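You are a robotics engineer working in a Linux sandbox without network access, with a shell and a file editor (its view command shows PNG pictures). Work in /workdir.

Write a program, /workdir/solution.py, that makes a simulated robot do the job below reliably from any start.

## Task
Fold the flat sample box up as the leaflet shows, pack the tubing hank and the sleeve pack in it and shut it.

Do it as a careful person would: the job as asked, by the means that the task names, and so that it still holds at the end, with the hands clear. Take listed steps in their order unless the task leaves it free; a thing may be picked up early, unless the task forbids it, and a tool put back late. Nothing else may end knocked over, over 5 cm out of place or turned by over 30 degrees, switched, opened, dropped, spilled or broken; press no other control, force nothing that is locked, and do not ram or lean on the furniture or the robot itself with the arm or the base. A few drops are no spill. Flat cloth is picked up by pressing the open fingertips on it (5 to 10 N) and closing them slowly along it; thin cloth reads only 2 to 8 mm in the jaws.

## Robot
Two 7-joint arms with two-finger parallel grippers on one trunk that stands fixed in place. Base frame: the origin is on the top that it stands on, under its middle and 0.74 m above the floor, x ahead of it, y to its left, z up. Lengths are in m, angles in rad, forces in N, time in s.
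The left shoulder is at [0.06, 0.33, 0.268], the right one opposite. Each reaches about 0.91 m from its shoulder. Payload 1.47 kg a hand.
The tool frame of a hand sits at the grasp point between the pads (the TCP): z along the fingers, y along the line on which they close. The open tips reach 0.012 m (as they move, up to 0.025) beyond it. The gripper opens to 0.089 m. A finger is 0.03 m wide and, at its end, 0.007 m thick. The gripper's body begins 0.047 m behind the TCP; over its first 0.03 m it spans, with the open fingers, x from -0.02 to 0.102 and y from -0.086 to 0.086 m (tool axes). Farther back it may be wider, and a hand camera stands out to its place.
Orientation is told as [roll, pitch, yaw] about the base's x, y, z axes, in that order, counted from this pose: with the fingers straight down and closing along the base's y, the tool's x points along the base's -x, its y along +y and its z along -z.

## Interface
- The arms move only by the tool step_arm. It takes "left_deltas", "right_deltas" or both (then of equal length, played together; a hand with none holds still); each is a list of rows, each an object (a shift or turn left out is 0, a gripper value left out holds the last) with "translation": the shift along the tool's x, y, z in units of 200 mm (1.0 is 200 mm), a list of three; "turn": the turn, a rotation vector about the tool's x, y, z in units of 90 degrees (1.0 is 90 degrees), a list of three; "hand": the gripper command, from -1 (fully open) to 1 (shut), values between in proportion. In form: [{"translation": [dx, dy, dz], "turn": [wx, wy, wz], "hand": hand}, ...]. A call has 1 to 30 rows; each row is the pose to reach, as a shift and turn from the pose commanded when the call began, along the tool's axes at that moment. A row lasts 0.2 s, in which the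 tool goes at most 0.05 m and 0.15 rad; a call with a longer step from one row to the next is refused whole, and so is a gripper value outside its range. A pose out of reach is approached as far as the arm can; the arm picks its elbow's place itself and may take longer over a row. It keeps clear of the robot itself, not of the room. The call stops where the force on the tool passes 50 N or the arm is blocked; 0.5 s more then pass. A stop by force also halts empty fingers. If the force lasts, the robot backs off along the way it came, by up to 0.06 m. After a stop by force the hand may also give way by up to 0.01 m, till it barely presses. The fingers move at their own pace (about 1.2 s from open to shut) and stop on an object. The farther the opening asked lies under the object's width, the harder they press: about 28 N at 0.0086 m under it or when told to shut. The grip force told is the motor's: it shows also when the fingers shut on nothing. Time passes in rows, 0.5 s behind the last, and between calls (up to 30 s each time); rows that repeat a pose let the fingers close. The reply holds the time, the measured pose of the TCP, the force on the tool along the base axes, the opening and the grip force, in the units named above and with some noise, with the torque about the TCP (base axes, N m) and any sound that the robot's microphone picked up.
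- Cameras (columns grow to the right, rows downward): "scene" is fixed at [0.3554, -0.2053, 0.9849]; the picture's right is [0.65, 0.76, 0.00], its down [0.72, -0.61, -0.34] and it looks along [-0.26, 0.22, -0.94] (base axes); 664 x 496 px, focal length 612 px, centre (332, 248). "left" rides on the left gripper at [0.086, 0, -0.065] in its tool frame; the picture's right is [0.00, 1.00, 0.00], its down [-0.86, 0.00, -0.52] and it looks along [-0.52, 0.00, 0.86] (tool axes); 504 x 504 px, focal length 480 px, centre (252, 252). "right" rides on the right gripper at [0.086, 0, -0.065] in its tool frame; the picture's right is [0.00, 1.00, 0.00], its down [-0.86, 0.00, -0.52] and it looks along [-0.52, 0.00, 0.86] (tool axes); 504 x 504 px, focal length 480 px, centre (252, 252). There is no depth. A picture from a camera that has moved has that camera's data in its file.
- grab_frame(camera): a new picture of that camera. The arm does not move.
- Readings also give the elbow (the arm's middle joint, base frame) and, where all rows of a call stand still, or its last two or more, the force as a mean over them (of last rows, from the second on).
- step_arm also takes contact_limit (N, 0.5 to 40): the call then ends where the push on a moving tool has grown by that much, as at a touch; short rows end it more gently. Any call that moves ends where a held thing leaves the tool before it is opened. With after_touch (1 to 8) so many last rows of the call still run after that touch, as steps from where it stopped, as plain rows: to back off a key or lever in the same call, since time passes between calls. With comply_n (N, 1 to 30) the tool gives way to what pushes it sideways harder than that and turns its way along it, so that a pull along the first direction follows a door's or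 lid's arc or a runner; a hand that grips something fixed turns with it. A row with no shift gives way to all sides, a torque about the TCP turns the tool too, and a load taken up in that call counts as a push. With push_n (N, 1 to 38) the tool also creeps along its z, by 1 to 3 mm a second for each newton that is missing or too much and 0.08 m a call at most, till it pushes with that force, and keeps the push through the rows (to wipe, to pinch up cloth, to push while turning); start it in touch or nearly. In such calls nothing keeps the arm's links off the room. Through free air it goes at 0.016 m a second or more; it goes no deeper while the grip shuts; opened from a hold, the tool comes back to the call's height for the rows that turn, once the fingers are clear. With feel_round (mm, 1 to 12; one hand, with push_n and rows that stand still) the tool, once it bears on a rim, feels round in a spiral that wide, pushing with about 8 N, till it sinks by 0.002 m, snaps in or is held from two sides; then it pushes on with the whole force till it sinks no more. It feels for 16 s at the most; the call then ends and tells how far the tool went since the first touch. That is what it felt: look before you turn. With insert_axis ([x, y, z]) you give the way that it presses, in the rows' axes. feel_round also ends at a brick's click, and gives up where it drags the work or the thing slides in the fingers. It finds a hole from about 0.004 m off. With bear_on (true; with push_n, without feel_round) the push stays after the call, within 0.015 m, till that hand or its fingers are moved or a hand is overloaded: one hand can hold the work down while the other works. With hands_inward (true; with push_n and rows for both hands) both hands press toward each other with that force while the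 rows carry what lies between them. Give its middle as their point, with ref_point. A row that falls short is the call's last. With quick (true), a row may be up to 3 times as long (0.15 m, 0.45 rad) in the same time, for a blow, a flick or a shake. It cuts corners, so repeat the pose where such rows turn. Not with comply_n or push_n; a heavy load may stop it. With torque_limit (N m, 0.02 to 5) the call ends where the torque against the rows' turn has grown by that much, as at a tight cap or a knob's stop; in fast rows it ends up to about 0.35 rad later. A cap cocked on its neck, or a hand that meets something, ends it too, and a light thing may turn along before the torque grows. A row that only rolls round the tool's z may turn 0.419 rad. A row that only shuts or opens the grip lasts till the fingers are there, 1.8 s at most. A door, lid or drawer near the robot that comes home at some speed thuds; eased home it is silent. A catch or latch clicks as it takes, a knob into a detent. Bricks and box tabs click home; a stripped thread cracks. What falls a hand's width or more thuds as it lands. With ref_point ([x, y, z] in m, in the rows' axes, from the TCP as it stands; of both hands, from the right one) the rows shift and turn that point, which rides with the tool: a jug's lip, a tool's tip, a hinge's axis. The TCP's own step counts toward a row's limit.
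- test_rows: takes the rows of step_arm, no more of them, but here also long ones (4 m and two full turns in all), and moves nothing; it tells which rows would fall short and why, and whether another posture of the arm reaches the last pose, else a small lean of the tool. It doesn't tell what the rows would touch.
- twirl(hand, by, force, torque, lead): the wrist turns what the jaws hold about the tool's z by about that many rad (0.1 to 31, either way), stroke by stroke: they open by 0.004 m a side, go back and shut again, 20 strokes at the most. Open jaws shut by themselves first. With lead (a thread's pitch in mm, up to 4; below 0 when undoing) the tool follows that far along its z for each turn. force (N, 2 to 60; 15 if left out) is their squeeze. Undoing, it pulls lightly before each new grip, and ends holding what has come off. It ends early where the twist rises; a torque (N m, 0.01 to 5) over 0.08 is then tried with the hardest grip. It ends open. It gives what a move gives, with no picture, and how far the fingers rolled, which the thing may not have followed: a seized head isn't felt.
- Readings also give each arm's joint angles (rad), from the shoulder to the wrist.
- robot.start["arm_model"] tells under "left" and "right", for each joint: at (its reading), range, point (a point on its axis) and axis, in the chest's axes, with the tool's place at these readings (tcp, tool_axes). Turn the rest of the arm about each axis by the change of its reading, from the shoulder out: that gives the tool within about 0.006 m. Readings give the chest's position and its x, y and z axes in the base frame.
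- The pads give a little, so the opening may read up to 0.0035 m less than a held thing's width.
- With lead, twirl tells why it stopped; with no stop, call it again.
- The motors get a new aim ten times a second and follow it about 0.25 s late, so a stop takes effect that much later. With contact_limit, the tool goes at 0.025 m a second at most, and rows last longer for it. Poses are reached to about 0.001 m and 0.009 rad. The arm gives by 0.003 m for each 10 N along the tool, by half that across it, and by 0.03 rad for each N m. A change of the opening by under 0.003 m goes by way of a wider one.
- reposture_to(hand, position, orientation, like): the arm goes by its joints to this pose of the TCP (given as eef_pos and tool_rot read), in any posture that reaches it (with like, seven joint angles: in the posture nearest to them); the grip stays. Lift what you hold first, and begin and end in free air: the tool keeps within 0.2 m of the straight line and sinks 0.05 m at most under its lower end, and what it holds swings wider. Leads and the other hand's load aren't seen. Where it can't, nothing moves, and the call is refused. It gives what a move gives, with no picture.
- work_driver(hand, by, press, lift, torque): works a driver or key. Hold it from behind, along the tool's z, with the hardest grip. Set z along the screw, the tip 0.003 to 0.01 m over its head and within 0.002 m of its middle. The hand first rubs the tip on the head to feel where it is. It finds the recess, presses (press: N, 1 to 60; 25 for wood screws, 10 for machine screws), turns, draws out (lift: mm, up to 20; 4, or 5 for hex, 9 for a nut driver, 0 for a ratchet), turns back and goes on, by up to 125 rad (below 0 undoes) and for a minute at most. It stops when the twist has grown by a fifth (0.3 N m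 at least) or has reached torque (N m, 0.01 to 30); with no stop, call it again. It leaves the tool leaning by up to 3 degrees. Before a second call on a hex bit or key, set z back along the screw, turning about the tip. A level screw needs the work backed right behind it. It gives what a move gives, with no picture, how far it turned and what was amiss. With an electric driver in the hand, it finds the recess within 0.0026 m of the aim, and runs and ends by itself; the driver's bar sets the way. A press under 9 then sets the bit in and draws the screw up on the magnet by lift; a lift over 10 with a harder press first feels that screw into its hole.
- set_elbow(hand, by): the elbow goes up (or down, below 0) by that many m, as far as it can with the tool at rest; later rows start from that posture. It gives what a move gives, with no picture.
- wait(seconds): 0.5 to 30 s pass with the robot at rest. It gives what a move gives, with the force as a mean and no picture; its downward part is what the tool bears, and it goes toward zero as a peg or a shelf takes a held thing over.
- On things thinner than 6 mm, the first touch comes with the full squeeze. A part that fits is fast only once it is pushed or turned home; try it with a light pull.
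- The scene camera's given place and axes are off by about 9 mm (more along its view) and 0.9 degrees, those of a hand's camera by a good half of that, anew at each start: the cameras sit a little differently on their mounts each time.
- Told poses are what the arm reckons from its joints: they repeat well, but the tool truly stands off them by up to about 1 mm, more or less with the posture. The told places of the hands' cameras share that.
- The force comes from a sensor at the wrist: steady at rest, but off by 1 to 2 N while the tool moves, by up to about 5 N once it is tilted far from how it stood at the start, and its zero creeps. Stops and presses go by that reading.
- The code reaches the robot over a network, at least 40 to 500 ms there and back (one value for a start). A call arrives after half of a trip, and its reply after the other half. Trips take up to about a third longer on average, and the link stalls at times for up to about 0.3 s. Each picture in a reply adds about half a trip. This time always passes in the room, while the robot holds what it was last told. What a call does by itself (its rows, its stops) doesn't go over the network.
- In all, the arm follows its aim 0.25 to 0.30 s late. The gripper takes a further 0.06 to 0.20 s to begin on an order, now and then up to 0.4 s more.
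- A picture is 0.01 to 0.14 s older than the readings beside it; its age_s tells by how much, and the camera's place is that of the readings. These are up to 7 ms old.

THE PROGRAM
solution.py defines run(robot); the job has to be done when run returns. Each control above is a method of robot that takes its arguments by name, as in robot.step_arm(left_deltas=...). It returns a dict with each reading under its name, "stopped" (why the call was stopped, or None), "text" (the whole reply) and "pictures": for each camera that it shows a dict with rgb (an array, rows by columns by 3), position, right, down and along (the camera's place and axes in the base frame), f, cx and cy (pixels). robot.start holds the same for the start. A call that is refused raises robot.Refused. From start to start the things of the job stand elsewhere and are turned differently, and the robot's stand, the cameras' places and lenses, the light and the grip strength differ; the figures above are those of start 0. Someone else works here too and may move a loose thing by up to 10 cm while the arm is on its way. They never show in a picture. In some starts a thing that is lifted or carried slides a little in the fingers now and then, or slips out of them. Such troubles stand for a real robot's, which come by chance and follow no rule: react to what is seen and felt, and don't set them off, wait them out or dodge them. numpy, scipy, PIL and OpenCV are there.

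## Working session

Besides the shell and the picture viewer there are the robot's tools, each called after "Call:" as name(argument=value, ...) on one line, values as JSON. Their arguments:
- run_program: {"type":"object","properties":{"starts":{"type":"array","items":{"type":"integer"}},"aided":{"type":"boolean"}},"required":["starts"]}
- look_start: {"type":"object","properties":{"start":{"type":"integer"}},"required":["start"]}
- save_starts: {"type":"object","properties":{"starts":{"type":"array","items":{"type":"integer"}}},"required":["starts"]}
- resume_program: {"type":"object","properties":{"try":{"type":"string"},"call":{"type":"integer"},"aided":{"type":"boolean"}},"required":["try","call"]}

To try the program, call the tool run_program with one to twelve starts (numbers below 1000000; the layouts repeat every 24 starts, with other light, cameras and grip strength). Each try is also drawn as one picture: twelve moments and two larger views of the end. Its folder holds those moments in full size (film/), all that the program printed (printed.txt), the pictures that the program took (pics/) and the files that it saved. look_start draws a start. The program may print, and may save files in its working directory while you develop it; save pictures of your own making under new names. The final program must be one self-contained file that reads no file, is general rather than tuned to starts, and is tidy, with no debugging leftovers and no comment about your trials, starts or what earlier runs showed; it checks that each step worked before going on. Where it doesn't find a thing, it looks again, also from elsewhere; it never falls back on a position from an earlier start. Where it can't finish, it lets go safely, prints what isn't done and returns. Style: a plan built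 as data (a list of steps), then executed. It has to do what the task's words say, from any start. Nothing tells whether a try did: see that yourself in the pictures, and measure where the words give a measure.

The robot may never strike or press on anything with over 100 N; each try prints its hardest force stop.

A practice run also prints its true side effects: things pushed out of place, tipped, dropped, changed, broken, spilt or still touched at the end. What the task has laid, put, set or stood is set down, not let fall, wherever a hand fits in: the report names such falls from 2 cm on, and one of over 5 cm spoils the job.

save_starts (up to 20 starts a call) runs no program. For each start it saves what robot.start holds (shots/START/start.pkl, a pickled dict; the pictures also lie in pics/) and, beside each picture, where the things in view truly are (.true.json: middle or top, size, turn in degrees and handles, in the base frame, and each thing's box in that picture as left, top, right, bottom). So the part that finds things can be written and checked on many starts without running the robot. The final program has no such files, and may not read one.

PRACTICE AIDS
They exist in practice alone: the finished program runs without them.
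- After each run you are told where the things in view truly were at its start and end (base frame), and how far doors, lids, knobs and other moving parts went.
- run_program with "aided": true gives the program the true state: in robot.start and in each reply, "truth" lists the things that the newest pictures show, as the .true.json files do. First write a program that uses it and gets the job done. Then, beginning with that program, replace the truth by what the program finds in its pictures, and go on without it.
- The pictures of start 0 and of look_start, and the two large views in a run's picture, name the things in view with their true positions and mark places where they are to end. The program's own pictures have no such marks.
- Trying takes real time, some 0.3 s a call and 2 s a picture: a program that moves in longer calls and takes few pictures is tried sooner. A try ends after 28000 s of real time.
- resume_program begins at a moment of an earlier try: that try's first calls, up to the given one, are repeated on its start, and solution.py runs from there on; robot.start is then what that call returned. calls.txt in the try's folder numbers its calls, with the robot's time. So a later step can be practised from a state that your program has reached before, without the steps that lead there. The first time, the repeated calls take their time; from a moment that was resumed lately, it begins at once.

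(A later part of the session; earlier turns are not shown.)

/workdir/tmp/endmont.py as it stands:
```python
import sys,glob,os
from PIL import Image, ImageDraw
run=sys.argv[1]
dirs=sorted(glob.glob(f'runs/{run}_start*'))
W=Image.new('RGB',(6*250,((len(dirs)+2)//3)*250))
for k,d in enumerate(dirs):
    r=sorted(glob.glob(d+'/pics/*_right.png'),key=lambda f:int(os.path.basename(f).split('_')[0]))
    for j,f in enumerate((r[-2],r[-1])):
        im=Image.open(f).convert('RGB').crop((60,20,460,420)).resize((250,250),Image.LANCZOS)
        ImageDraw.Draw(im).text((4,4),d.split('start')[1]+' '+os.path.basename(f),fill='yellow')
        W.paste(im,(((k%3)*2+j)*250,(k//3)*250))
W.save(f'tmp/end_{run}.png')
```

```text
truly, at the start (base frame, m): flat sample box middle [0.197, -0.048, 0.002], turned 94.0 degrees; tubing hank middle [0.203, -0.279, 0.009], turned -18.0 degrees; flat sample box inside top [0.195, -0.048, 0.003], turned 94.0 degrees; sleeve pack middle [0.032, 0.187, 0.013], turned 43.0 degrees; flat sample box inner wall middle [0.326, -0.04, 0.002], turned to 0.0 degrees (shut 90.0, open 0.0); flat sample box right front ear middle [0.276, 0.058, 0.002], turned to -0.0 degrees (shut 90.0, open 0.0); flat sample box wall top middle [0.304, -0.042, 0.002], turned to -0.0 degrees (shut 90.0, open 0.0); flat sample box front wall middle [0.281, -0.043, 0.002], turned to -0.0 degrees (shut 90.0, open 0.0); flat sample box left front ear middle [0.288, -0.144, 0.002], turned to -0.0 degrees (shut 90.0, open 0.0); flat sample box right side middle [0.191, 0.053, 0.002], turned to 0.0 degrees (shut 90.0, open 0.0); flat sample box left side middle [0.203, -0.149, 0.002], turned to 0.0 degrees (shut 90.0, open 0.0); flat sample box right back ear middle [0.108,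 0.047, 0.002], turned to 0.0 degrees (shut 90.0, open 0.0); flat sample box back wall middle [0.113, -0.053, 0.002], turned to -0.0 degrees (shut 90.0, open 0.0); flat sample box left back ear middle [0.121, -0.154, 0.002], turned to 0.0 degrees (shut 90.0, open 0.0)
truly, at the end (base frame, m): flat sample box middle [0.206, -0.057, 0.002], turned -1.0 degrees; flat sample box inside top [0.206, -0.056, 0.003], turned -1.0 degrees; flat sample box wall top middle [0.205, -0.119, 0.041], turned to 87.4 degrees (shut 90.0, open 0.0); flat sample box lid middle [0.206, -0.05, 0.041], turned to 93.0 degrees (shut 90.0, open 0.0); flat sample box right lid wing middle [0.282, -0.054, 0.026], turned to 93.5 degrees (shut 90.0, open 0.0); flat sample box lid flap middle [0.205, -0.11, 0.026], turned to 86.0 degrees (shut 90.0, open 0.0); flat sample box inner wall middle [0.205, -0.115, 0.022], turned to 91.7 degrees (shut 90.0, open 0.0); flat sample box front wall middle [0.205, -0.122, 0.021], turned to 89.2 degrees (shut 90.0, open 0.0); flat sample box right side middle [0.286, -0.058, 0.021], turned to 92.0 degrees (shut 90.0, open 0.0); flat sample box back wall middle [0.206, 0.008, 0.021], turned to 86.7 degrees (shut 90.0, open 0.0); flat sample box left lid wing middle [0.13, -0.052, 0.026], turned to 94.1 degrees (shut 90.0, open 0.0); flat sample box left side middle [0.124, -0.057, 0.021], turned to 90.2 degrees (shut 90.0, open 0.0)
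truly, parts that move: flat sample box inner wall turns from 90 (shut) to 0 (open) degrees: 0 at the start, -0.8 to 108.4 on the way, 91.7 at the end; flat sample box right front ear turns from 90 (shut) to 0 (open) degrees: -0 at the start, -74.5 to 146.5 on the way, 89.5 at the end; flat sample box wall top turns from 90 (shut) to 0 (open) degrees: -0 at the start, -0.2 to 98.2 on the way, 87.4 at the end; flat sample box front wall turns from 90 (shut) to 0 (open) degrees: -0 at the start, -0 to 91 on the way, 89.2 at the end; flat sample box left front ear turns from 90 (shut) to 0 (open) degrees: -0 at the start, -73.8 to 144.4 on the way, 89.5 at the end; flat sample box right side turns from 90 (shut) to 0 (open) degrees: 0 at the start, -0.1 to 159.2 on the way, 92 at the end; flat sample box left side turns from 90 (shut) to 0 (open) degrees: 0 at the start, 0 to 158.9 on the way, 90.2 at the end; flat sample box right back ear turns from 90 (shut) to 0 (open) degrees: 0 at the start, -74.4 to 117 on the way, 89.4 at the end
fold: the finger slid off the edge
fold: the finger slid off the edge
The box is folded, packed and shut.

start 148: the program ran to its end; ended at 1179 s after 538 calls; force stops 0; side effects: none; picture: runs/094_start148/film.png
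truly, at the start (base frame, m): flat sample box middle [0.165, -0.039, 0.002], turned 110.0 degrees; tubing hank middle [0.261, -0.258, 0.009], turned 168.0 degrees; flat sample box inside top [0.164, -0.04, 0.003], turned 110.0 degrees; sleeve pack middle [0.207, 0.204, 0.013], turned -92.0 degrees; flat sample box inner wall middle [0.286, 0.006, 0.002], turned to 0.0 degrees (shut 90.0, open 0.0); flat sample box wall top middle [0.265, -0.002, 0.002], turned to -0.0 degrees (shut 90.0, open 0.0); flat sample box front wall middle [0.244, -0.01, 0.002], turned to -0.0 degrees (shut 90.0, open 0.0); flat sample box right front ear middle [0.21, 0.085, 0.002], turned to -0.0 degrees (shut 90.0, open 0.0); flat sample box left front ear middle [0.28, -0.104, 0.002], turned to -0.0 degrees (shut 90.0, open 0.0); flat sample box left side middle [0.2, -0.134, 0.002], turned to 0.0 degrees (shut 90.0, open 0.0); flat sample box right side middle [0.13, 0.056, 0.002], turned to 0.0 degrees (shut 90.0, open 0.0); flat sample box left back ear middle [0.122, -0.162, 0.002], turned to 0.0 degrees (shut 90.0, open 0.0)
truly, at the end (base frame, m): flat sample box middle [0.205, -0.059, 0.002], turned -1.0 degrees; flat sample box inside top [0.205, -0.057, 0.003], turned -1.0 degrees; flat sample box wall top middle [0.204, -0.12, 0.041], turned to 84.2 degrees (shut 90.0, open 0.0); flat sample box lid middle [0.205, -0.052, 0.04], turned to 94.0 degrees (shut 90.0, open 0.0); flat sample box right lid wing middle [0.282, -0.055, 0.025], turned to 87.9 degrees (shut 90.0, open 0.0); flat sample box lid flap middle [0.204, -0.112, 0.024], turned to 85.3 degrees (shut 90.0, open 0.0); flat sample box right side middle [0.286, -0.06, 0.021], turned to 91.4 degrees (shut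 90.0, open 0.0); flat sample box inner wall middle [0.204, -0.116, 0.022], turned to 94.7 degrees (shut 90.0, open 0.0); flat sample box front wall middle [0.204, -0.123, 0.021], turned to 89.2 degrees (shut 90.0, open 0.0); flat sample box back wall middle [0.206, 0.006, 0.021], turned to 86.8 degrees (shut 90.0, open 0.0); flat sample box left lid wing middle [0.128, -0.053, 0.025], turned to 91.3 degrees (shut 90.0, open 0.0); flat sample box left side middle [0.123, -0.058, 0.021], turned to 90.1 degrees (shut 90.0, open 0.0); yellow probe sleeve middle [0.252, 0.449, 0.007], turned -90.0 degrees
truly, parts that move: flat sample box inner wall turns from 90 (shut) to 0 (open) degrees: 0 at the start, -1.4 to 108.5 on the way, 94.7 at the end; flat sample box wall top turns from 90 (shut) to 0 (open) degrees: -0 at the start, -0 to 98.2 on the way, 84.2 at the end; flat sample box front wall turns from 90 (shut) to 0 (open) degrees: -0 at the start, -0.1 to 90.7 on the way, 89.2 at the end; flat sample box right front ear turns from 90 (shut) to 0 (open) degrees: -0 at the start, -76.6 to 130 on the way, 89.5 at the end; flat sample box left front ear turns from 90 (shut) to 0 (open) degrees: -0 at the start, -69.3 to 146.9 on the way, 89.5 at the end; flat sample box left side turns from 90 (shut) to 0 (open) degrees: 0 at the start, 0 to 157.5 on the way, 90.1 at the end; flat sample box right side turns from 90 (shut) to 0 (open) degrees: 0 at the start, 0 to 159.8 on the way, 91.4 at the end; flat sample box left back ear turns from 90 (shut) to 0 (open) degrees: 0 at the start, -69.2 to 119.5 on the way, 89.3 at the end
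fold: the finger slid off the edge
roll_in: the box is no longer where it was seen
move_box: the box is no longer where it was seen
fold: the box is no longer where it was seen
fold: the box is no longer where it was seen
shut_lid: the box is no longer where it was seen
The box is folded, packed and shut.

start 149: the program ran to its end; ended at 1094 s after 467 calls; force stops 0; side effects: none; picture: runs/094_start149/film.png
truly, at the start (base frame, m): flat sample box middle [0.159, -0.019, 0.002], turned 99.0 degrees; tubing hank middle [0.196, -0.301, 0.009], turned -92.0 degrees; flat sample box inside top [0.158, -0.019, 0.003], turned 99.0 degrees; sleeve pack middle [0.106, 0.161, 0.013], turned 65.0 degrees; flat sample box inner wall middle [0.287, 0.001, 0.002], turned to 0.0 degrees (shut 90.0, open 0.0); flat sample box wall top middle [0.265, -0.003, 0.002], turned to -0.0 degrees (shut 90.0, open 0.0); flat sample box left front ear middle [0.259, -0.106, 0.002], turned to -0.0 degrees (shut 90.0, open 0.0); flat sample box right front ear middle [0.227, 0.094, 0.002], turned to -0.0 degrees (shut 90.0, open 0.0); flat sample box front wall middle [0.242, -0.006, 0.002], turned to -0.0 degrees (shut 90.0, open 0.0); flat sample box left side middle [0.175, -0.119, 0.002], turned to 0.0 degrees (shut 90.0, open 0.0); flat sample box right side middle [0.144, 0.081, 0.002], turned to 0.0 degrees (shut 90.0, open 0.0); flat sample box left back ear middle [0.093, -0.132, 0.002], turned to 0.0 degrees (shut 90.0, open 0.0)
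truly, at the end (base frame, m): flat sample box middle [0.206, -0.058, 0.002], turned -1.0 degrees; flat sample box inside top [0.206, -0.056, 0.003], turned -1.0 degrees; flat sample box wall top middle [0.205, -0.119, 0.041], turned to 88.3 degrees (shut 90.0, open 0.0); flat sample box lid middle [0.206, -0.05, 0.04], turned to 93.3 degrees (shut 90.0, open 0.0); flat sample box right lid wing middle [0.282, -0.054, 0.026], turned to 93.7 degrees (shut 90.0, open 0.0); flat sample box lid flap middle [0.205, -0.11, 0.025], turned to 85.6 degrees (shut 90.0, open 0.0); flat sample box inner wall middle [0.205, -0.115, 0.022], turned to 90.9 degrees (shut 90.0, open 0.0); flat sample box front wall middle [0.205, -0.122, 0.021], turned to 89.2 degrees (shut 90.0, open 0.0); flat sample box right side middle [0.286, -0.059, 0.021], turned to 91.9 degrees (shut 90.0, open 0.0); flat sample box back wall middle [0.207, 0.008, 0.021], turned to 86.7 degrees (shut 90.0, open 0.0); flat sample box left lid wing middle [0.13, -0.052, 0.026], turned to 93.7 degrees (shut 90.0, open 0.0); flat sample box left side middle [0.124, -0.056, 0.021], turned to 90.2 degrees (shut 90.0, open 0.0); yellow probe sleeve middle [0.252, 0.449, 0.007], turned -90.0 degrees
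truly, parts that move: flat sample box inner wall turns from 90 (shut) to 0 (open) degrees: 0 at the start, -1.3 to 108.9 on the way, 90.9 at the end; flat sample box wall top turns from 90 (shut) to 0 (open) degrees: -0 at the start, -0 to 98.6 on the way, 88.3 at the end; flat sample box left front ear turns from 90 (shut) to 0 (open) degrees: -0 at the start, -74.7 to 145.8 on the way, 89.5 at the end; flat sample box right front ear turns from 90 (shut) to 0 (open) degrees: -0 at the start, -74.7 to 145.8 on the way, 89.5 at the end; flat sample box front wall turns from 90 (shut) to 0 (open) degrees: -0 at the start, -0 to 90.8 on the way, 89.2 at the end; flat sample box left side turns from 90 (shut) to 0 (open) degrees: 0 at the start, 0 to 159.2 on the way, 90.2 at the end; flat sample box right side turns from 90 (shut) to 0 (open) degrees: 0 at the start, -0.1 to 159.2 on the way, 91.9 at the end; flat sample box left back ear turns from 90 (shut) to 0 (open) degrees: 0 at the start, -74.7 to 117.3 on the way, 89.3 at the end
fold: the finger slid off the edge
The box is folded, packed and shut.

start 150: the program ran to its end; ended at 1112 s after 508 calls; force stops 0; side effects: none; picture: runs/094_start150/film.png
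truly, at the start (base frame, m): flat sample box middle [0.165, -0.048, 0.002], turned 106.0 degrees; tubing hank middle [0.252, -0.227, 0.009], turned 100.0 degrees; flat sample box inside top [0.164, -0.049, 0.003], turned 106.0 degrees; sleeve pack middle [0.113, 0.159, 0.013], turned -71.0 degrees; flat sample box inner wall middle [0.29, -0.013, 0.002], turned to 0.0 degrees (shut 90.0, open 0.0); flat sample box wall top middle [0.268, -0.019, 0.002], turned to -0.0 degrees (shut 90.0, open 0.0); flat sample box front wall middle [0.246, -0.025, 0.002], turned to -0.0 degrees (shut 90.0, open 0.0); flat sample box right front ear middle [0.219, 0.072, 0.002], turned to -0.0 degrees (shut 90.0, open 0.0); flat sample box left front ear middle [0.275, -0.122, 0.002], turned to -0.0 degrees (shut 90.0, open 0.0); flat sample box right side middle [0.138, 0.049, 0.002], turned to 0.0 degrees (shut 90.0, open 0.0); flat sample box left side middle [0.193, -0.146, 0.002], turned to 0.0 degrees (shut 90.0, open 0.0); flat sample box back wall middle [0.085, -0.071, 0.002], turned to -0.0 degrees (shut 90.0, open 0.0); flat sample box right back ear middle [0.058, 0.026, 0.002], turned to 0.0 degrees (shut 90.0, open 0.0); flat sample box left back ear middle [0.113, -0.168, 0.002], turned to 0.0 degrees (shut 90.0, open 0.0)
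truly, at the end (base frame, m): flat sample box middle [0.206, -0.058, 0.002], turned -1.0 degrees; flat sample box inside top [0.206, -0.056, 0.003], turned -1.0 degrees; flat sample box wall top middle [0.204, -0.119, 0.041], turned to 88.6 degrees (shut 90.0, open 0.0); flat sample box lid middle [0.206, -0.051, 0.04], turned to 93.6 degrees (shut 90.0, open 0.0); flat sample box right lid wing middle [0.282, -0.055, 0.026], turned to 93.4 degrees (shut 90.0, open 0.0); flat sample box lid flap middle [0.204, -0.11, 0.025], turned to 85.5 degrees (shut 90.0, open 0.0); flat sample box right side middle [0.286, -0.06, 0.021], turned to 91.9 degrees (shut 90.0, open 0.0); flat sample box inner wall middle [0.204, -0.115, 0.022], turned to 90.4 degrees (shut 90.0, open 0.0); flat sample box front wall middle [0.204, -0.122, 0.021], turned to 89.2 degrees (shut 90.0, open 0.0); flat sample box back wall middle [0.207, 0.008, 0.021], turned to 86.8 degrees (shut 90.0, open 0.0); flat sample box left lid wing middle [0.13, -0.051, 0.026], turned to 92.9 degrees (shut 90.0, open 0.0); flat sample box left side middle [0.124, -0.056, 0.021], turned to 90.4 degrees (shut 90.0, open 0.0); yellow probe sleeve middle [0.252, 0.449, 0.007], turned -90.0 degrees
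truly, parts that move: flat sample box inner wall turns from 90 (shut) to 0 (open) degrees: 0 at the start, -1.4 to 108.3 on the way, 90.4 at the end; flat sample box wall top turns from 90 (shut) to 0 (open) degrees: -0 at the start, -0 to 98.9 on the way, 88.6 at the end; flat sample box front wall turns from 90 (shut) to 0 (open) degrees: -0 at the start, -0.1 to 90.8 on the way, 89.2 at the end; flat sample box right front ear turns from 90 (shut) to 0 (open) degrees: -0 at the start, -73.9 to 143.4 on the way, 89.5 at the end; flat sample box left front ear turns from 90 (shut) to 0 (open) degrees: -0 at the start, -74.3 to 143.6 on the way, 89.5 at the end; flat sample box right side turns from 90 (shut) to 0 (open) degrees: 0 at the start, -0.1 to 159 on the way, 91.9 at the end; flat sample box left side turns from 90 (shut) to 0 (open) degrees: 0 at the start, 0 to 159.1 on the way, 90.4 at the end; flat sample box back wall turns from 90 (shut) to 0 (open) degrees: -0 at the start, -0.2 to 90.7 on the way, 86.8 at the end
fold: the finger slid off the edge
roll_in: the inner wall did not go down
The box is folded, packed and shut.

start 151: the program ran to its end; ended at 1219 s after 546 calls; force stops 1, the hardest at 50 N; side effects: none; picture: runs/094_start151/film.png
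truly, at the start (base frame, m): flat sample box middle [0.161, -0.041, 0.002], turned 82.0 degrees; tubing hank middle [0.185, -0.273, 0.009], turned -148.0 degrees; flat sample box inside top [0.159, -0.041, 0.003], turned 82.0 degrees; sleeve pack middle [0.218, 0.22, 0.013], turned 33.0 degrees; flat sample box right front ear middle [0.26, 0.046, 0.002], turned to -0.0 degrees (shut 90.0, open 0.0); flat sample box inner wall middle [0.289, -0.06, 0.002], turned to 0.0 degrees (shut 90.0, open 0.0); flat sample box wall top middle [0.267, -0.057, 0.002], turned to -0.0 degrees (shut 90.0, open 0.0); flat sample box left front ear middle [0.23, -0.153, 0.002], turned to -0.0 degrees (shut 90.0, open 0.0); flat sample box front wall middle [0.244, -0.053, 0.002], turned to -0.0 degrees (shut 90.0, open 0.0); flat sample box right side middle [0.176, 0.059, 0.002], turned to 0.0 degrees (shut 90.0, open 0.0); flat sample box left side middle [0.146, -0.141, 0.002], turned to 0.0 degrees (shut 90.0, open 0.0); flat sample box right back ear middle [0.094, 0.071, 0.002], turned to 0.0 degrees (shut 90.0, open 0.0)
truly, at the end (base frame, m): flat sample box middle [0.206, -0.062, 0.002], turned -1.0 degrees; flat sample box inside top [0.206, -0.06, 0.003], turned -1.0 degrees; flat sample box wall top middle [0.205, -0.123, 0.041], turned to 90.6 degrees (shut 90.0, open 0.0); flat sample box lid middle [0.206, -0.054, 0.04], turned to 93.8 degrees (shut 90.0, open 0.0); flat sample box right lid wing middle [0.282, -0.058, 0.026], turned to 93.7 degrees (shut 90.0, open 0.0); flat sample box lid flap middle [0.205, -0.114, 0.024], turned to 85.4 degrees (shut 90.0, open 0.0); flat sample box right side middle [0.287, -0.063, 0.021], turned to 91.9 degrees (shut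 90.0, open 0.0); flat sample box front wall middle [0.205, -0.126, 0.021], turned to 89.2 degrees (shut 90.0, open 0.0); flat sample box inner wall middle [0.205, -0.119, 0.021], turned to 88.4 degrees (shut 90.0, open 0.0); flat sample box back wall middle [0.207, 0.004, 0.021], turned to 86.8 degrees (shut 90.0, open 0.0); flat sample box left lid wing middle [0.13, -0.055, 0.026], turned to 93.7 degrees (shut 90.0, open 0.0); flat sample box left side middle [0.125, -0.06, 0.021], turned to 90.5 degrees (shut 90.0, open 0.0); yellow probe sleeve middle [0.252, 0.449, 0.007], turned -90.0 degrees
truly, parts that move: flat sample box right front ear turns from 90 (shut) to 0 (open) degrees: -0 at the start, -74.3 to 145.9 on the way, 89.5 at the end; flat sample box inner wall turns from 90 (shut) to 0 (open) degrees: 0 at the start, -0.4 to 109.3 on the way, 88.4 at the end; flat sample box wall top turns from 90 (shut) to 0 (open) degrees: -0 at the start, -0 to 99 on the way, 90.6 at the end; flat sample box left front ear turns from 90 (shut) to 0 (open) degrees: -0 at the start, -75.7 to 144.1 on the way, 89.5 at the end; flat sample box front wall turns from 90 (shut) to 0 (open) degrees: -0 at the start, -0 to 91 on the way, 89.2 at the end; flat sample box right side turns from 90 (shut) to 0 (open) degrees: 0 at the start, 0 to 159.1 on the way, 91.9 at the end; flat sample box left side turns from 90 (shut) to 0 (open) degrees: 0 at the start, 0 to 159.6 on the way, 90.5 at the end; flat sample box right back ear turns from 90 (shut) to 0 (open) degrees: 0 at the start, -74.2 to 114.5 on the way, 89.4 at the end
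fold: the finger slid off the edge
roll_in: the inner wall did not go down
lift_lid: a move fell short: stopped in row 7 (right hand): the force on the tool passed its limit at 50 N (the readings are from after the stop); the commanded pose is now the measured one
pack: the tubing hank slid in the fingers
The box is folded, packed and shut.

start 152: the program ran to its end; ended at 1228 s after 497 calls; force stops 0; side effects: none; picture: runs/094_start152/film.png
truly, at the start (base frame, m): flat sample box middle [0.216, -0.059, 0.002], turned 74.0 degrees; tubing hank middle [0.186, -0.371, 0.009], turned 162.0 degrees; flat sample box inside top [0.214, -0.059, 0.003], turned 74.0 degrees; sleeve pack middle [0.223, 0.15, 0.013], turned -159.0 degrees; flat sample box right front ear middle [0.325, 0.014, 0.002], turned to -0.0 degrees (shut 90.0, open 0.0); flat sample box inner wall middle [0.34, -0.095, 0.002], turned to 0.0 degrees (shut 90.0, open 0.0); flat sample box wall top middle [0.318, -0.089, 0.002], turned to -0.0 degrees (shut 90.0, open 0.0); flat sample box front wall middle [0.296, -0.082, 0.002], turned to -0.0 degrees (shut 90.0, open 0.0); flat sample box right side middle [0.244, 0.038, 0.002], turned to 0.0 degrees (shut 90.0, open 0.0); flat sample box left front ear middle [0.27, -0.18, 0.002], turned to -0.0 degrees (shut 90.0, open 0.0); flat sample box right back ear middle [0.164, 0.061, 0.002], turned to 0.0 degrees (shut 90.0, open 0.0); flat sample box left side middle [0.188, -0.156, 0.002], turned to 0.0 degrees (shut 90.0, open 0.0); flat sample box back wall middle [0.135, -0.036, 0.002], turned to -0.0 degrees (shut 90.0, open 0.0)
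truly, at the end (base frame, m): flat sample box middle [0.207, -0.058, 0.002], turned -1.0 degrees; flat sample box inside top [0.207, -0.056, 0.003], turned -1.0 degrees; flat sample box wall top middle [0.206, -0.119, 0.041], turned to 88.5 degrees (shut 90.0, open 0.0); flat sample box lid middle [0.207, -0.051, 0.041], turned to 93.0 degrees (shut 90.0, open 0.0); flat sample box right lid wing middle [0.282, -0.055, 0.026], turned to 94.4 degrees (shut 90.0, open 0.0); flat sample box lid flap middle [0.206, -0.111, 0.026], turned to 85.8 degrees (shut 90.0, open 0.0); flat sample box inner wall middle [0.206, -0.115, 0.022], turned to 90.7 degrees (shut 90.0, open 0.0); flat sample box right side middle [0.287, -0.059, 0.021], turned to 91.8 degrees (shut 90.0, open 0.0); flat sample box front wall middle [0.206, -0.122, 0.021], turned to 89.2 degrees (shut 90.0, open 0.0); flat sample box back wall middle [0.208, 0.007, 0.021], turned to 86.7 degrees (shut 90.0, open 0.0); flat sample box left lid wing middle [0.131, -0.052, 0.026], turned to 94.5 degrees (shut 90.0, open 0.0); flat sample box left side middle [0.125, -0.057, 0.021], turned to 90.2 degrees (shut 90.0, open 0.0); green probe sleeve middle [0.206, 0.406, 0.007], turned -90.0 degrees; red probe sleeve middle [0.254, 0.434, 0.007], turned -90.0 degrees
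truly, parts that move: flat sample box right front ear turns from 90 (shut) to 0 (open) degrees: -0 at the start, -75.1 to 141.4 on the way, 89.5 at the end; flat sample box inner wall turns from 90 (shut) to 0 (open) degrees: 0 at the start, -1.3 to 108.4 on the way, 90.7 at the end; flat sample box wall top turns from 90 (shut) to 0 (open) degrees: -0 at the start, -0 to 98.9 on the way, 88.5 at the end; flat sample box front wall turns from 90 (shut) to 0 (open) degrees: -0 at the start, -0 to 91 on the way, 89.2 at the end; flat sample box right side turns from 90 (shut) to 0 (open) degrees: 0 at the start, 0 to 159.4 on the way, 91.8 at the end; flat sample box left front ear turns from 90 (shut) to 0 (open) degrees: -0 at the start, -73.5 to 145.5 on the way, 89.5 at the end; flat sample box right back ear turns from 90 (shut) to 0 (open) degrees: 0 at the start, -75 to 117 on the way, 89.4 at the end; flat sample box left side turns from 90 (shut) to 0 (open) degrees: 0 at the start, 0 to 158.8 on the way, 90.2 at the end
fold: the finger slid off the edge
roll_in: the inner wall did not go down
The box is folded, packed and shut.

start 153: the program ran to its end; ended at 1116 s after 485 calls; force stops 0; side effects: none; picture: runs/094_start153/film.png
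truly, at the start (base frame, m): flat sample box middle [0.197, -0.016, 0.002], turned 103.0 degrees; tubing hank middle [0.152, -0.256, 0.009], turned 91.0 degrees; flat sample box inside top [0.195, -0.016, 0.003], turned 103.0 degrees; sleeve pack middle [0.151, 0.253, 0.013], turned -135.0 degrees; flat sample box inner wall middle [0.323, 0.015, 0.002], turned to 0.0 degrees (shut 90.0, open 0.0); flat sample box right front ear middle [0.256, 0.102, 0.002], turned to -0.0 degrees (shut 90.0, open 0.0); flat sample box wall top middle [0.301, 0.009, 0.002], turned to -0.0 degrees (shut 90.0, open 0.0); flat sample box left front ear middle [0.303, -0.094, 0.002], turned to -0.0 degrees (shut 90.0, open 0.0); flat sample box front wall middle [0.278, 0.004, 0.002], turned to -0.0 degrees (shut 90.0, open 0.0); flat sample box left side middle [0.221, -0.114, 0.002], turned to 0.0 degrees (shut 90.0, open 0.0); flat sample box right side middle [0.173, 0.083, 0.002], turned to 0.0 degrees (shut 90.0, open 0.0); flat sample box left back ear middle [0.14, -0.133, 0.002], turned to 0.0 degrees (shut 90.0, open 0.0); flat sample box back wall middle [0.116, -0.035, 0.002], turned to -0.0 degrees (shut 90.0, open 0.0); yellow probe sleeve middle [0.252, 0.449, 0.007], turned -90.0 degrees; blue probe sleeve middle [0.3, 0.476, 0.007], turned -90.0 degrees; flat sample box right back ear middle [0.093, 0.063, 0.002], turned to 0.0 degrees (shut 90.0, open 0.0)
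truly, at the end (base frame, m): flat sample box middle [0.207, -0.057, 0.002], turned -1.0 degrees; flat sample box inside top [0.207, -0.056, 0.003], turned -1.0 degrees; flat sample box wall top middle [0.206, -0.118, 0.041], turned to 88.2 degrees (shut 90.0, open 0.0); flat sample box lid middle [0.207, -0.05, 0.041], turned to 93.2 degrees (shut 90.0, open 0.0); flat sample box right lid wing middle [0.283, -0.054, 0.026], turned to 92.7 degrees (shut 90.0, open 0.0); flat sample box lid flap middle [0.206, -0.11, 0.025], turned to 85.8 degrees (shut 90.0, open 0.0); flat sample box inner wall middle [0.206, -0.115, 0.022], turned to 90.9 degrees (shut 90.0, open 0.0); flat sample box front wall middle [0.206, -0.122, 0.021], turned to 89.2 degrees (shut 90.0, open 0.0); flat sample box right side middle [0.288, -0.059, 0.021], turned to 91.9 degrees (shut 90.0, open 0.0); flat sample box back wall middle [0.208, 0.008, 0.021], turned to 86.7 degrees (shut 90.0, open 0.0); flat sample box left lid wing middle [0.131, -0.051, 0.026], turned to 92.3 degrees (shut 90.0, open 0.0); flat sample box left side middle [0.126, -0.056, 0.021], turned to 90.2 degrees (shut 90.0, open 0.0); yellow probe sleeve middle [0.252, 0.449, 0.007], turned -90.0 degrees
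truly, parts that move: flat sample box inner wall turns from 90 (shut) to 0 (open) degrees: 0 at the start, -0.2 to 108.5 on the way, 90.9 at the end; flat sample box right front ear turns from 90 (shut) to 0 (open) degrees: -0 at the start, -73.9 to 138.1 on the way, 89.5 at the end; flat sample box wall top turns from 90 (shut) to 0 (open) degrees: -0 at the start, -0.1 to 98.7 on the way, 88.2 at the end; flat sample box left front ear turns from 90 (shut) to 0 (open) degrees: -0 at the start, -76.6 to 144.5 on the way, 89.5 at the end; flat sample box front wall turns from 90 (shut) to 0 (open) degrees: -0 at the start, -0 to 91 on the way, 89.2 at the end; flat sample box left side turns from 90 (shut) to 0 (open) degrees: 0 at the start, 0 to 159.8 on the way, 90.2 at the end; flat sample box right side turns from 90 (shut) to 0 (open) degrees: 0 at the start, -0.1 to 159 on the way, 91.9 at the end; flat sample box left back ear turns from 90 (shut) to 0 (open) degrees: 0 at the start, -76.6 to 115.2 on the way, 89.3 at the end
fold: the finger slid off the edge
The box is folded, packed and shut.

start 154: the program ran to its end; ended at 1075 s after 507 calls; force stops 0; side effects: none; picture: runs/094_start154/film.png
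truly, at the start (base frame, m): flat sample box middle [0.175, -0.083, 0.002], turned 82.0 degrees; tubing hank middle [0.257, -0.316, 0.009], turned 44.0 degrees; flat sample box inside top [0.174, -0.083, 0.003], turned 82.0 degrees; sleeve pack middle [0.023, 0.104, 0.013], turned -99.0 degrees; flat sample box inner wall middle [0.303, -0.101, 0.002], turned to 0.0 degrees (shut 90.0, open 0.0); flat sample box wall top middle [0.281, -0.098, 0.002], turned to -0.0 degrees (shut 90.0, open 0.0); flat sample box front wall middle [0.258, -0.095, 0.002], turned to -0.0 degrees (shut 90.0, open 0.0); flat sample box right front ear middle [0.274, 0.005, 0.002], turned to -0.0 degrees (shut 90.0, open 0.0); flat sample box left front ear middle [0.245, -0.195, 0.002], turned to -0.0 degrees (shut 90.0, open 0.0); flat sample box right side middle [0.19, 0.017, 0.002], turned to 0.0 degrees (shut 90.0, open 0.0); flat sample box left side middle [0.161, -0.183, 0.002], turned to 0.0 degrees (shut 90.0, open 0.0); flat sample box back wall middle [0.092, -0.071, 0.002], turned to -0.0 degrees (shut 90.0, open 0.0); flat sample box right back ear middle [0.108, 0.029, 0.002], turned to 0.0 degrees (shut 90.0, open 0.0)
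truly, at the end (base frame, m): flat sample box middle [0.205, -0.058, 0.002], turned 0.0 degrees; flat sample box inside top [0.205, -0.056, 0.003], turned 0.0 degrees; flat sample box wall top middle [0.206, -0.119, 0.041], turned to 89.2 degrees (shut 90.0, open 0.0); flat sample box lid middle [0.205, -0.051, 0.041], turned to 93.2 degrees (shut 90.0, open 0.0); flat sample box lid flap middle [0.206, -0.111, 0.025], turned to 85.9 degrees (shut 90.0, open 0.0); flat sample box right lid wing middle [0.282, -0.053, 0.026], turned to 92.6 degrees (shut 90.0, open 0.0); flat sample box front wall middle [0.206, -0.122, 0.021], turned to 89.2 degrees (shut 90.0, open 0.0); flat sample box inner wall middle [0.206, -0.115, 0.021], turned to 89.9 degrees (shut 90.0, open 0.0); flat sample box right side middle [0.286, -0.057, 0.021], turned to 92.0 degrees (shut 90.0, open 0.0); flat sample box back wall middle [0.205, 0.007, 0.021], turned to 86.7 degrees (shut 90.0, open 0.0); flat sample box left lid wing middle [0.129, -0.054, 0.026], turned to 92.9 degrees (shut 90.0, open 0.0); flat sample box left side middle [0.124, -0.058, 0.021], turned to 90.2 degrees (shut 90.0, open 0.0); yellow probe sleeve middle [0.252, 0.399, 0.007], turned -90.0 degrees; blue probe sleeve middle [0.3, 0.426, 0.007], turned -90.0 degrees; green probe sleeve middle [0.156, 0.406, 0.007], turned -90.0 degrees; red probe sleeve middle [0.204, 0.434, 0.007], turned -90.0 degrees
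truly, parts that move: flat sample box inner wall turns from 90 (shut) to 0 (open) degrees: 0 at the start, -1.3 to 108.4 on the way, 89.9 at the end; flat sample box wall top turns from 90 (shut) to 0 (open) degrees: -0 at the start, -0.8 to 98.6 on the way, 89.2 at the end; flat sample box front wall turns from 90 (shut) to 0 (open) degrees: -0 at the start, -0 to 91.1 on the way, 89.2 at the end; flat sample box right front ear turns from 90 (shut) to 0 (open) degrees: -0 at the start, -72 to 146.6 on the way, 89.5 at the end; flat sample box left front ear turns from 90 (shut) to 0 (open) degrees: -0 at the start, -75.2 to 144.1 on the way, 89.5 at the end; flat sample box right side turns from 90 (shut) to 0 (open) degrees: 0 at the start, -0.1 to 158.4 on the way, 92 at the end; flat sample box left side turns from 90 (shut) to 0 (open) degrees: 0 at the start, 0 to 159.4 on the way, 90.2 at the end; flat sample box back wall turns from 90 (shut) to 0 (open) degrees: -0 at the start, -0.2 to 90.7 on the way, 86.7 at the end
fold: the finger slid off the edge
fold: the finger slid off the edge
The box is folded, packed and shut.

start 155: the program ran to its end; ended at 955 s after 466 calls; force stops 0; side effects: none; picture: runs/094_start155/film.png
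truly, at the start (base frame, m): flat sample box middle [0.189, -0.04, 0.002], turned 76.0 degrees; tubing hank middle [0.216, -0.278, 0.009], turned 152.0 degrees; flat sample box inside top [0.188, -0.039, 0.003], turned 76.0 degrees; sleeve pack middle [0.108, 0.175, 0.013], turned 106.0 degrees; flat sample box right front ear middle [0.296, 0.037, 0.002], turned to -0.0 degrees (shut 90.0, open 0.0); flat sample box inner wall middle [0.315, -0.071, 0.002], turned to 0.0 degrees (shut 90.0, open 0.0); flat sample box wall top middle [0.293, -0.066, 0.002], turned to -0.0 degrees (shut 90.0, open 0.0); flat sample box front wall middle [0.271, -0.06, 0.002], turned to -0.0 degrees (shut 90.0, open 0.0); flat sample box left front ear middle [0.247, -0.158, 0.002], turned to -0.0 degrees (shut 90.0, open 0.0); flat sample box left side middle [0.165, -0.138, 0.002], turned to 0.0 degrees (shut 90.0, open 0.0); flat sample box back wall middle [0.108, -0.019, 0.002], turned to -0.0 degrees (shut 90.0, open 0.0); flat sample box left back ear middle [0.084, -0.117, 0.002], turned to 0.0 degrees (shut 90.0, open 0.0); flat sample box right lid wing middle [0.052, 0.089, 0.002], turned to 0.0 degrees (shut 90.0, open 0.0)
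truly, at the end (base frame, m): flat sample box middle [0.206, -0.06, 0.002], turned -1.0 degrees; flat sample box inside top [0.206, -0.058, 0.003], turned -1.0 degrees; flat sample box wall top middle [0.205, -0.121, 0.041], turned to 88.5 degrees (shut 90.0, open 0.0); flat sample box lid middle [0.206, -0.052, 0.04], turned to 93.9 degrees (shut 90.0, open 0.0); flat sample box right lid wing middle [0.282, -0.056, 0.025], turned to 92.5 degrees (shut 90.0, open 0.0); flat sample box lid flap middle [0.205, -0.112, 0.024], turned to 85.3 degrees (shut 90.0, open 0.0); flat sample box right side middle [0.286, -0.061, 0.021], turned to 91.8 degrees (shut 90.0, open 0.0); flat sample box inner wall middle [0.205, -0.117, 0.022], turned to 90.5 degrees (shut 90.0, open 0.0); flat sample box front wall middle [0.205, -0.124, 0.021], turned to 89.2 degrees (shut 90.0, open 0.0); flat sample box back wall middle [0.206, 0.006, 0.021], turned to 86.8 degrees (shut 90.0, open 0.0); flat sample box left lid wing middle [0.129, -0.054, 0.025], turned to 92.8 degrees (shut 90.0, open 0.0); flat sample box left side middle [0.124, -0.059, 0.021], turned to 90.2 degrees (shut 90.0, open 0.0); yellow probe sleeve middle [0.252, 0.449, 0.007], turned -90.0 degrees
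truly, parts that move: flat sample box right front ear turns from 90 (shut) to 0 (open) degrees: -0 at the start, -74.3 to 146.8 on the way, 89.5 at the end; flat sample box inner wall turns from 90 (shut) to 0 (open) degrees: 0 at the start, -1.3 to 108.6 on the way, 90.5 at the end; flat sample box wall top turns from 90 (shut) to 0 (open) degrees: -0 at the start, -0 to 98.6 on the way, 88.5 at the end; flat sample box front wall turns from 90 (shut) to 0 (open) degrees: -0 at the start, -0 to 91.5 on the way, 89.2 at the end; flat sample box left front ear turns from 90 (shut) to 0 (open) degrees: -0 at the start, -74.3 to 144.8 on the way, 89.5 at the end; flat sample box left side turns from 90 (shut) to 0 (open) degrees: 0 at the start, 0 to 159.1 on the way, 90.2 at the end; flat sample box back wall turns from 90 (shut) to 0 (open) degrees: -0 at the start, -0.2 to 90.7 on the way, 86.8 at the end; flat sample box left back ear turns from 90 (shut) to 0 (open) degrees: 0 at the start, -74.3 to 117 on the way, 89.3 at the end
fold: the finger slid off the edge
The box is folded, packed and shut.
```

```bash
cd /workdir
python3 tmp/endmont.py 094; for d in runs/089_start* runs/087_start*; do awk '/^ACT/{on=($0~/lift_lid/); n=0} on&&/g2\.[0-9]|g3\.[0-9]/{n++; if(n<=2){match($0,/e\[[^]]*\] F\[[^]]*\]/); printf "%s  ", substr($0,RSTART,RLENGTH)}} on&&/SEE/{match($0,/box=\[[^]]*\]/); b=substr($0,RSTART,RLENGTH); match($0,/BW=[0-9]*/); print b, substr($0,RSTART,RLENGTH), ($0~/LID/?"LID":""); exit}' $d/log.txt; done; ls runs/094_start148/pics/*.png | xargs -n1 basename | tail -62 | tr '\n' ' '
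```

```text
e[0.2 1.3 1.1] F[1.5 5.5 1.9]  e[0.1 0.1 1.6] F[-0.6 0.2 -1.6]  box=[0.2 0.7] BW=22 
e[0.3 2.2 0.5] F[3. 7.6 4.9]  e[0.8 -0.3 1.7] F[-1.9 3.1 4.7]  box=[0.8 1.4] BW=21 
e[0.2 1.2 -0.1] F[1.2 3.6 1. ]  e[0.5 0.7 0.7] F[-1.1 3.3 3.4]  box=[0.9 0.2] BW=19 
e[0.9 0.8 0.2] F[1.2 2.5 2.1]  e[0.3 0.8 0.2] F[1.3 1.9 1.4]  box=[1.8 0.8] BW=20 
e[0.2 1.9 0. ] F[1.6 4. 0.8]  e[0.2 0.7 0.6] F[-0. 1.9 2.3]  box=[-1.2  0.9] BW=21 
e[0.4 0.4 -0.3] F[2.1 2. 2.3]  e[0.3 0.1 -0. ] F[1.2 2.6 1.5]  box=[-0.4 -0.1] BW=20 LID
e[1.3 1.7 0.1] F[3.5 6.1 4.4]  e[0.5 1.3 1. ] F[1.4 2.7 3.2]  box=[-1.   1.5] BW=18 LID
e[0.3 1.7 0.5] F[1.2 3.7 1.7]  e[0.1 1.5 0.7] F[0.6 4.1 4.3]  box=[-1.   1.1] BW=18 LID
e[0.2 0.9 1.1] F[1.9 5.2 4.7]  e[-0.2 0.3 1.7] F[0.9 3.5 4.1]  box=[ 0.5 -0.3] BW=19 LID
e[0.1 2. 1. ] F[2.1 4.2 3.4]  e[-0.8 1.4 0.7] F[-1.9 2.3 1.9]  box=[1.2 1.1] BW=20 
e[1.2 0.5 1.3] F[1.9 5.2 2.7]  e[0.5 0.7 0.8] F[0.6 4. 3.2]  box=[ 1.5 -0.1] BW=17 LID
e[-0.3 1.6 0.4] F[2.3 4.3 2.5]  e[0.1 0.1 0.6] F[-0.1 2. 1.7]  box=[0.4 0.2] BW=20 
e[0.3 1.8 0.2] F[1.8 7.3 2.8]  e[0.2 0.3 1.1] F[1.2 2.5 2.1]  box=[2.6 1.5] BW=21 
e[0.4 1.8 0.3] F[1.5 2. 0.6]  e[0.1 0.4 1. ] F[0.4 2.7 2.1]  box=[1.6 0.6] BW=20 
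e[-0.1 1.3 0.6] F[1.4 4.6 1.7]  e[0.4 0.8 1.1] F[0.3 3.9 4.1]  box=[-0.8  0.7] BW=17 LID
e[0. 1.3 0.6] F[0. 4.1 1.6]  e[0.8 0.9 0.9] F[-1.5 2.8 3. ]  box=[0.5 0.8] BW=17 LID
e[0.8 1.3 -0.4] F[1.8 2.5 0.2]  e[0.3 0.9 0.1] F[1.4 3.2 2.8]  box=[0.6 0.8] BW=19 LID
e[-0.3 1.7 0.3] F[-0.3 3. 0.9]  e[-0.6 1.1 0.1] F[-0.3 4.7 3.9]  box=[0.9 1.5] BW=19 LID
e[1.3 1.2 0.4] F[1. 3.2 1.4]  e[0.8 0.6 0.5] F[-0.8 3.2 2.8]  box=[0.2 0.3] BW=20 
e[0.8 1.7 0.4] F[1.6 1.9 0.7]  e[0. 1.1 0.6] F[1.4 1.3 2. ]  box=[0.1 1.2] BW=21 
e[-0.3 0.8 0.4] F[1. 1.9 2.9]  e[-0.3 1. 0.8] F[-1.3 3.4 3.9]  box=[-0.2  0.4] BW=20 LID
e[0.1 1.2 0.3] F[3.2 5.8 4.8]  e[-0. 1.3 1. ] F[1.7 4.5 4.1]  box=[0.  1.3] BW=18 LID
e[1. 0.5 0.5] F[2. 2.3 0.5]  e[0.4 0.5 0.7] F[0.8 2.8 2.2]  box=[0.7 0.1] BW=21 
265_right.png 284_left.png 285_right.png 290_right.png 295_right.png 305_left.png 306_right.png 310_right.png 315_left.png 316_right.png 346_left.png 347_right.png 351_right.png 355_left.png 356_right.png 370_left.png 371_right.png 375_left.png 380_left.png 381_right.png 406_left.png 407_right.png 411_left.png 416_left.png 417_right.png 440_left.png 441_right.png 445_right.png 451_right.png 469_left.png 470_right.png 474_left.png 481_left.png 490_left.png 491_right.png 495_left.png 502_left.png 509_left.png 510_right.png 513_right.png 517_right.png 521_right.png 523_right.png 525_right.png 534_left.png 535_right.png 536_left.png 537_right.png 540_left.png 544_left.png 548_left.png 550_left.png 552_left.png 560_left.png 561_right.png 562_left.png 563_right.png 568_left.png 572_left.png 573_right.png 596_left.png 597_right.png 
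```

View /workdir/tmp/end_094.png

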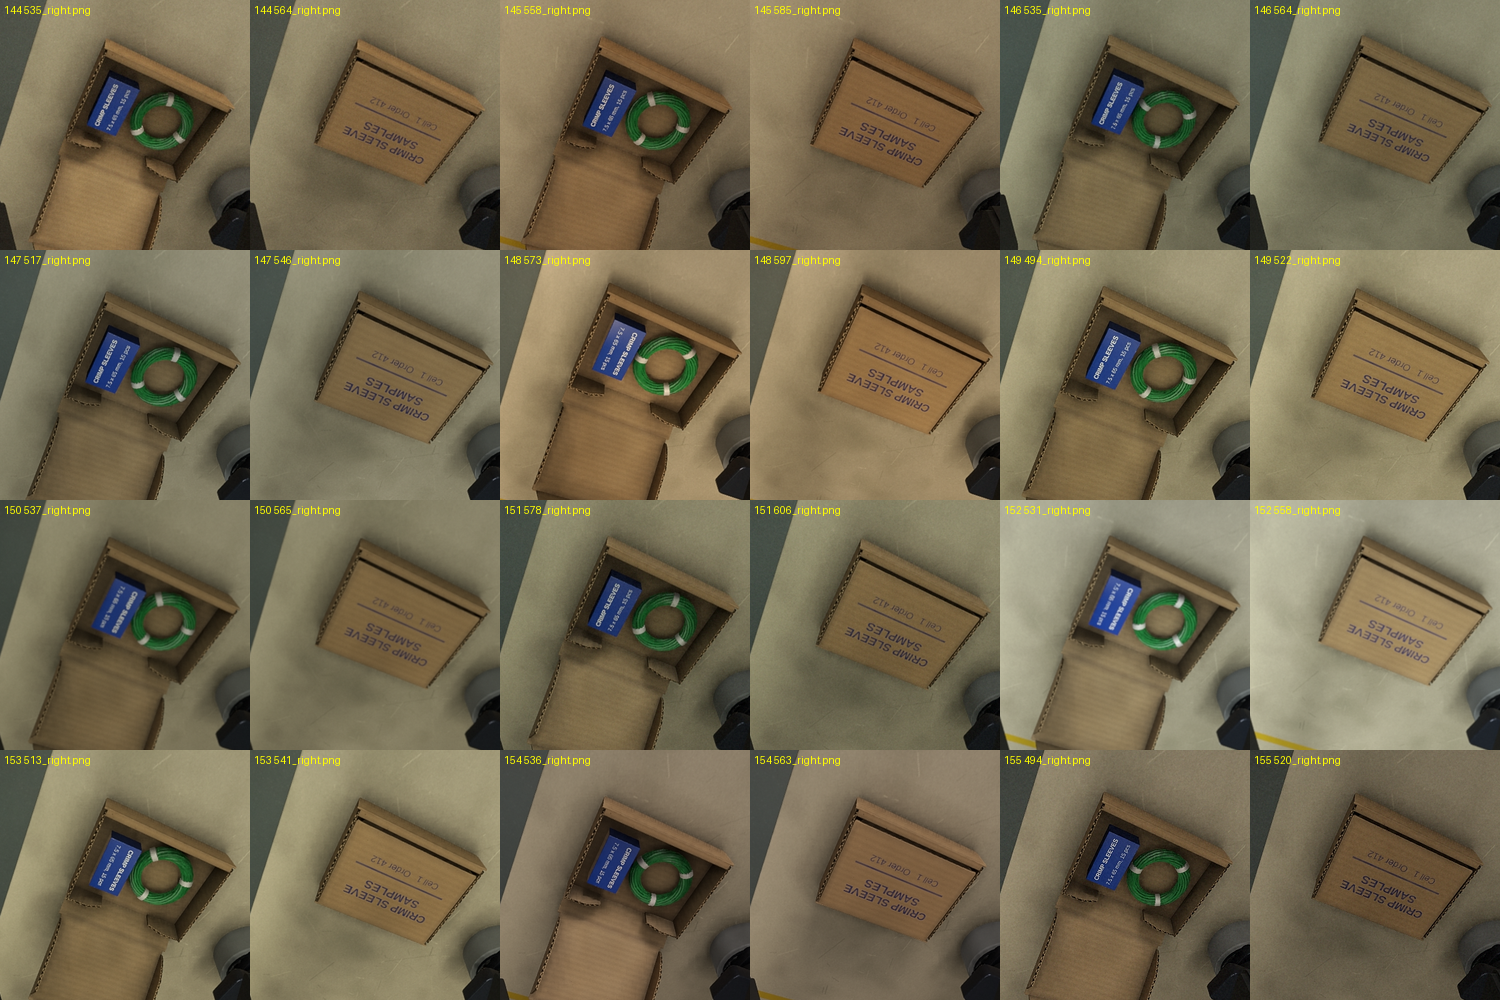

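```bash
cd /workdir; md5sum solution.py tmp/final_B.py; wc -l solution.py; ls; grep -n "open(\|pickle\|truth\|np.load\|imread\|imwrite" solution.py | head
```

```text
96b34b9e1e4b320acfffb1ea9b3a4a36  solution.py
96b34b9e1e4b320acfffb1ea9b3a4a36  tmp/final_B.py
1367 solution.py
__pycache__
dev
dev_078
dev_088
dev_091
pics
runs
shots
solution.py
start0
tmp
```

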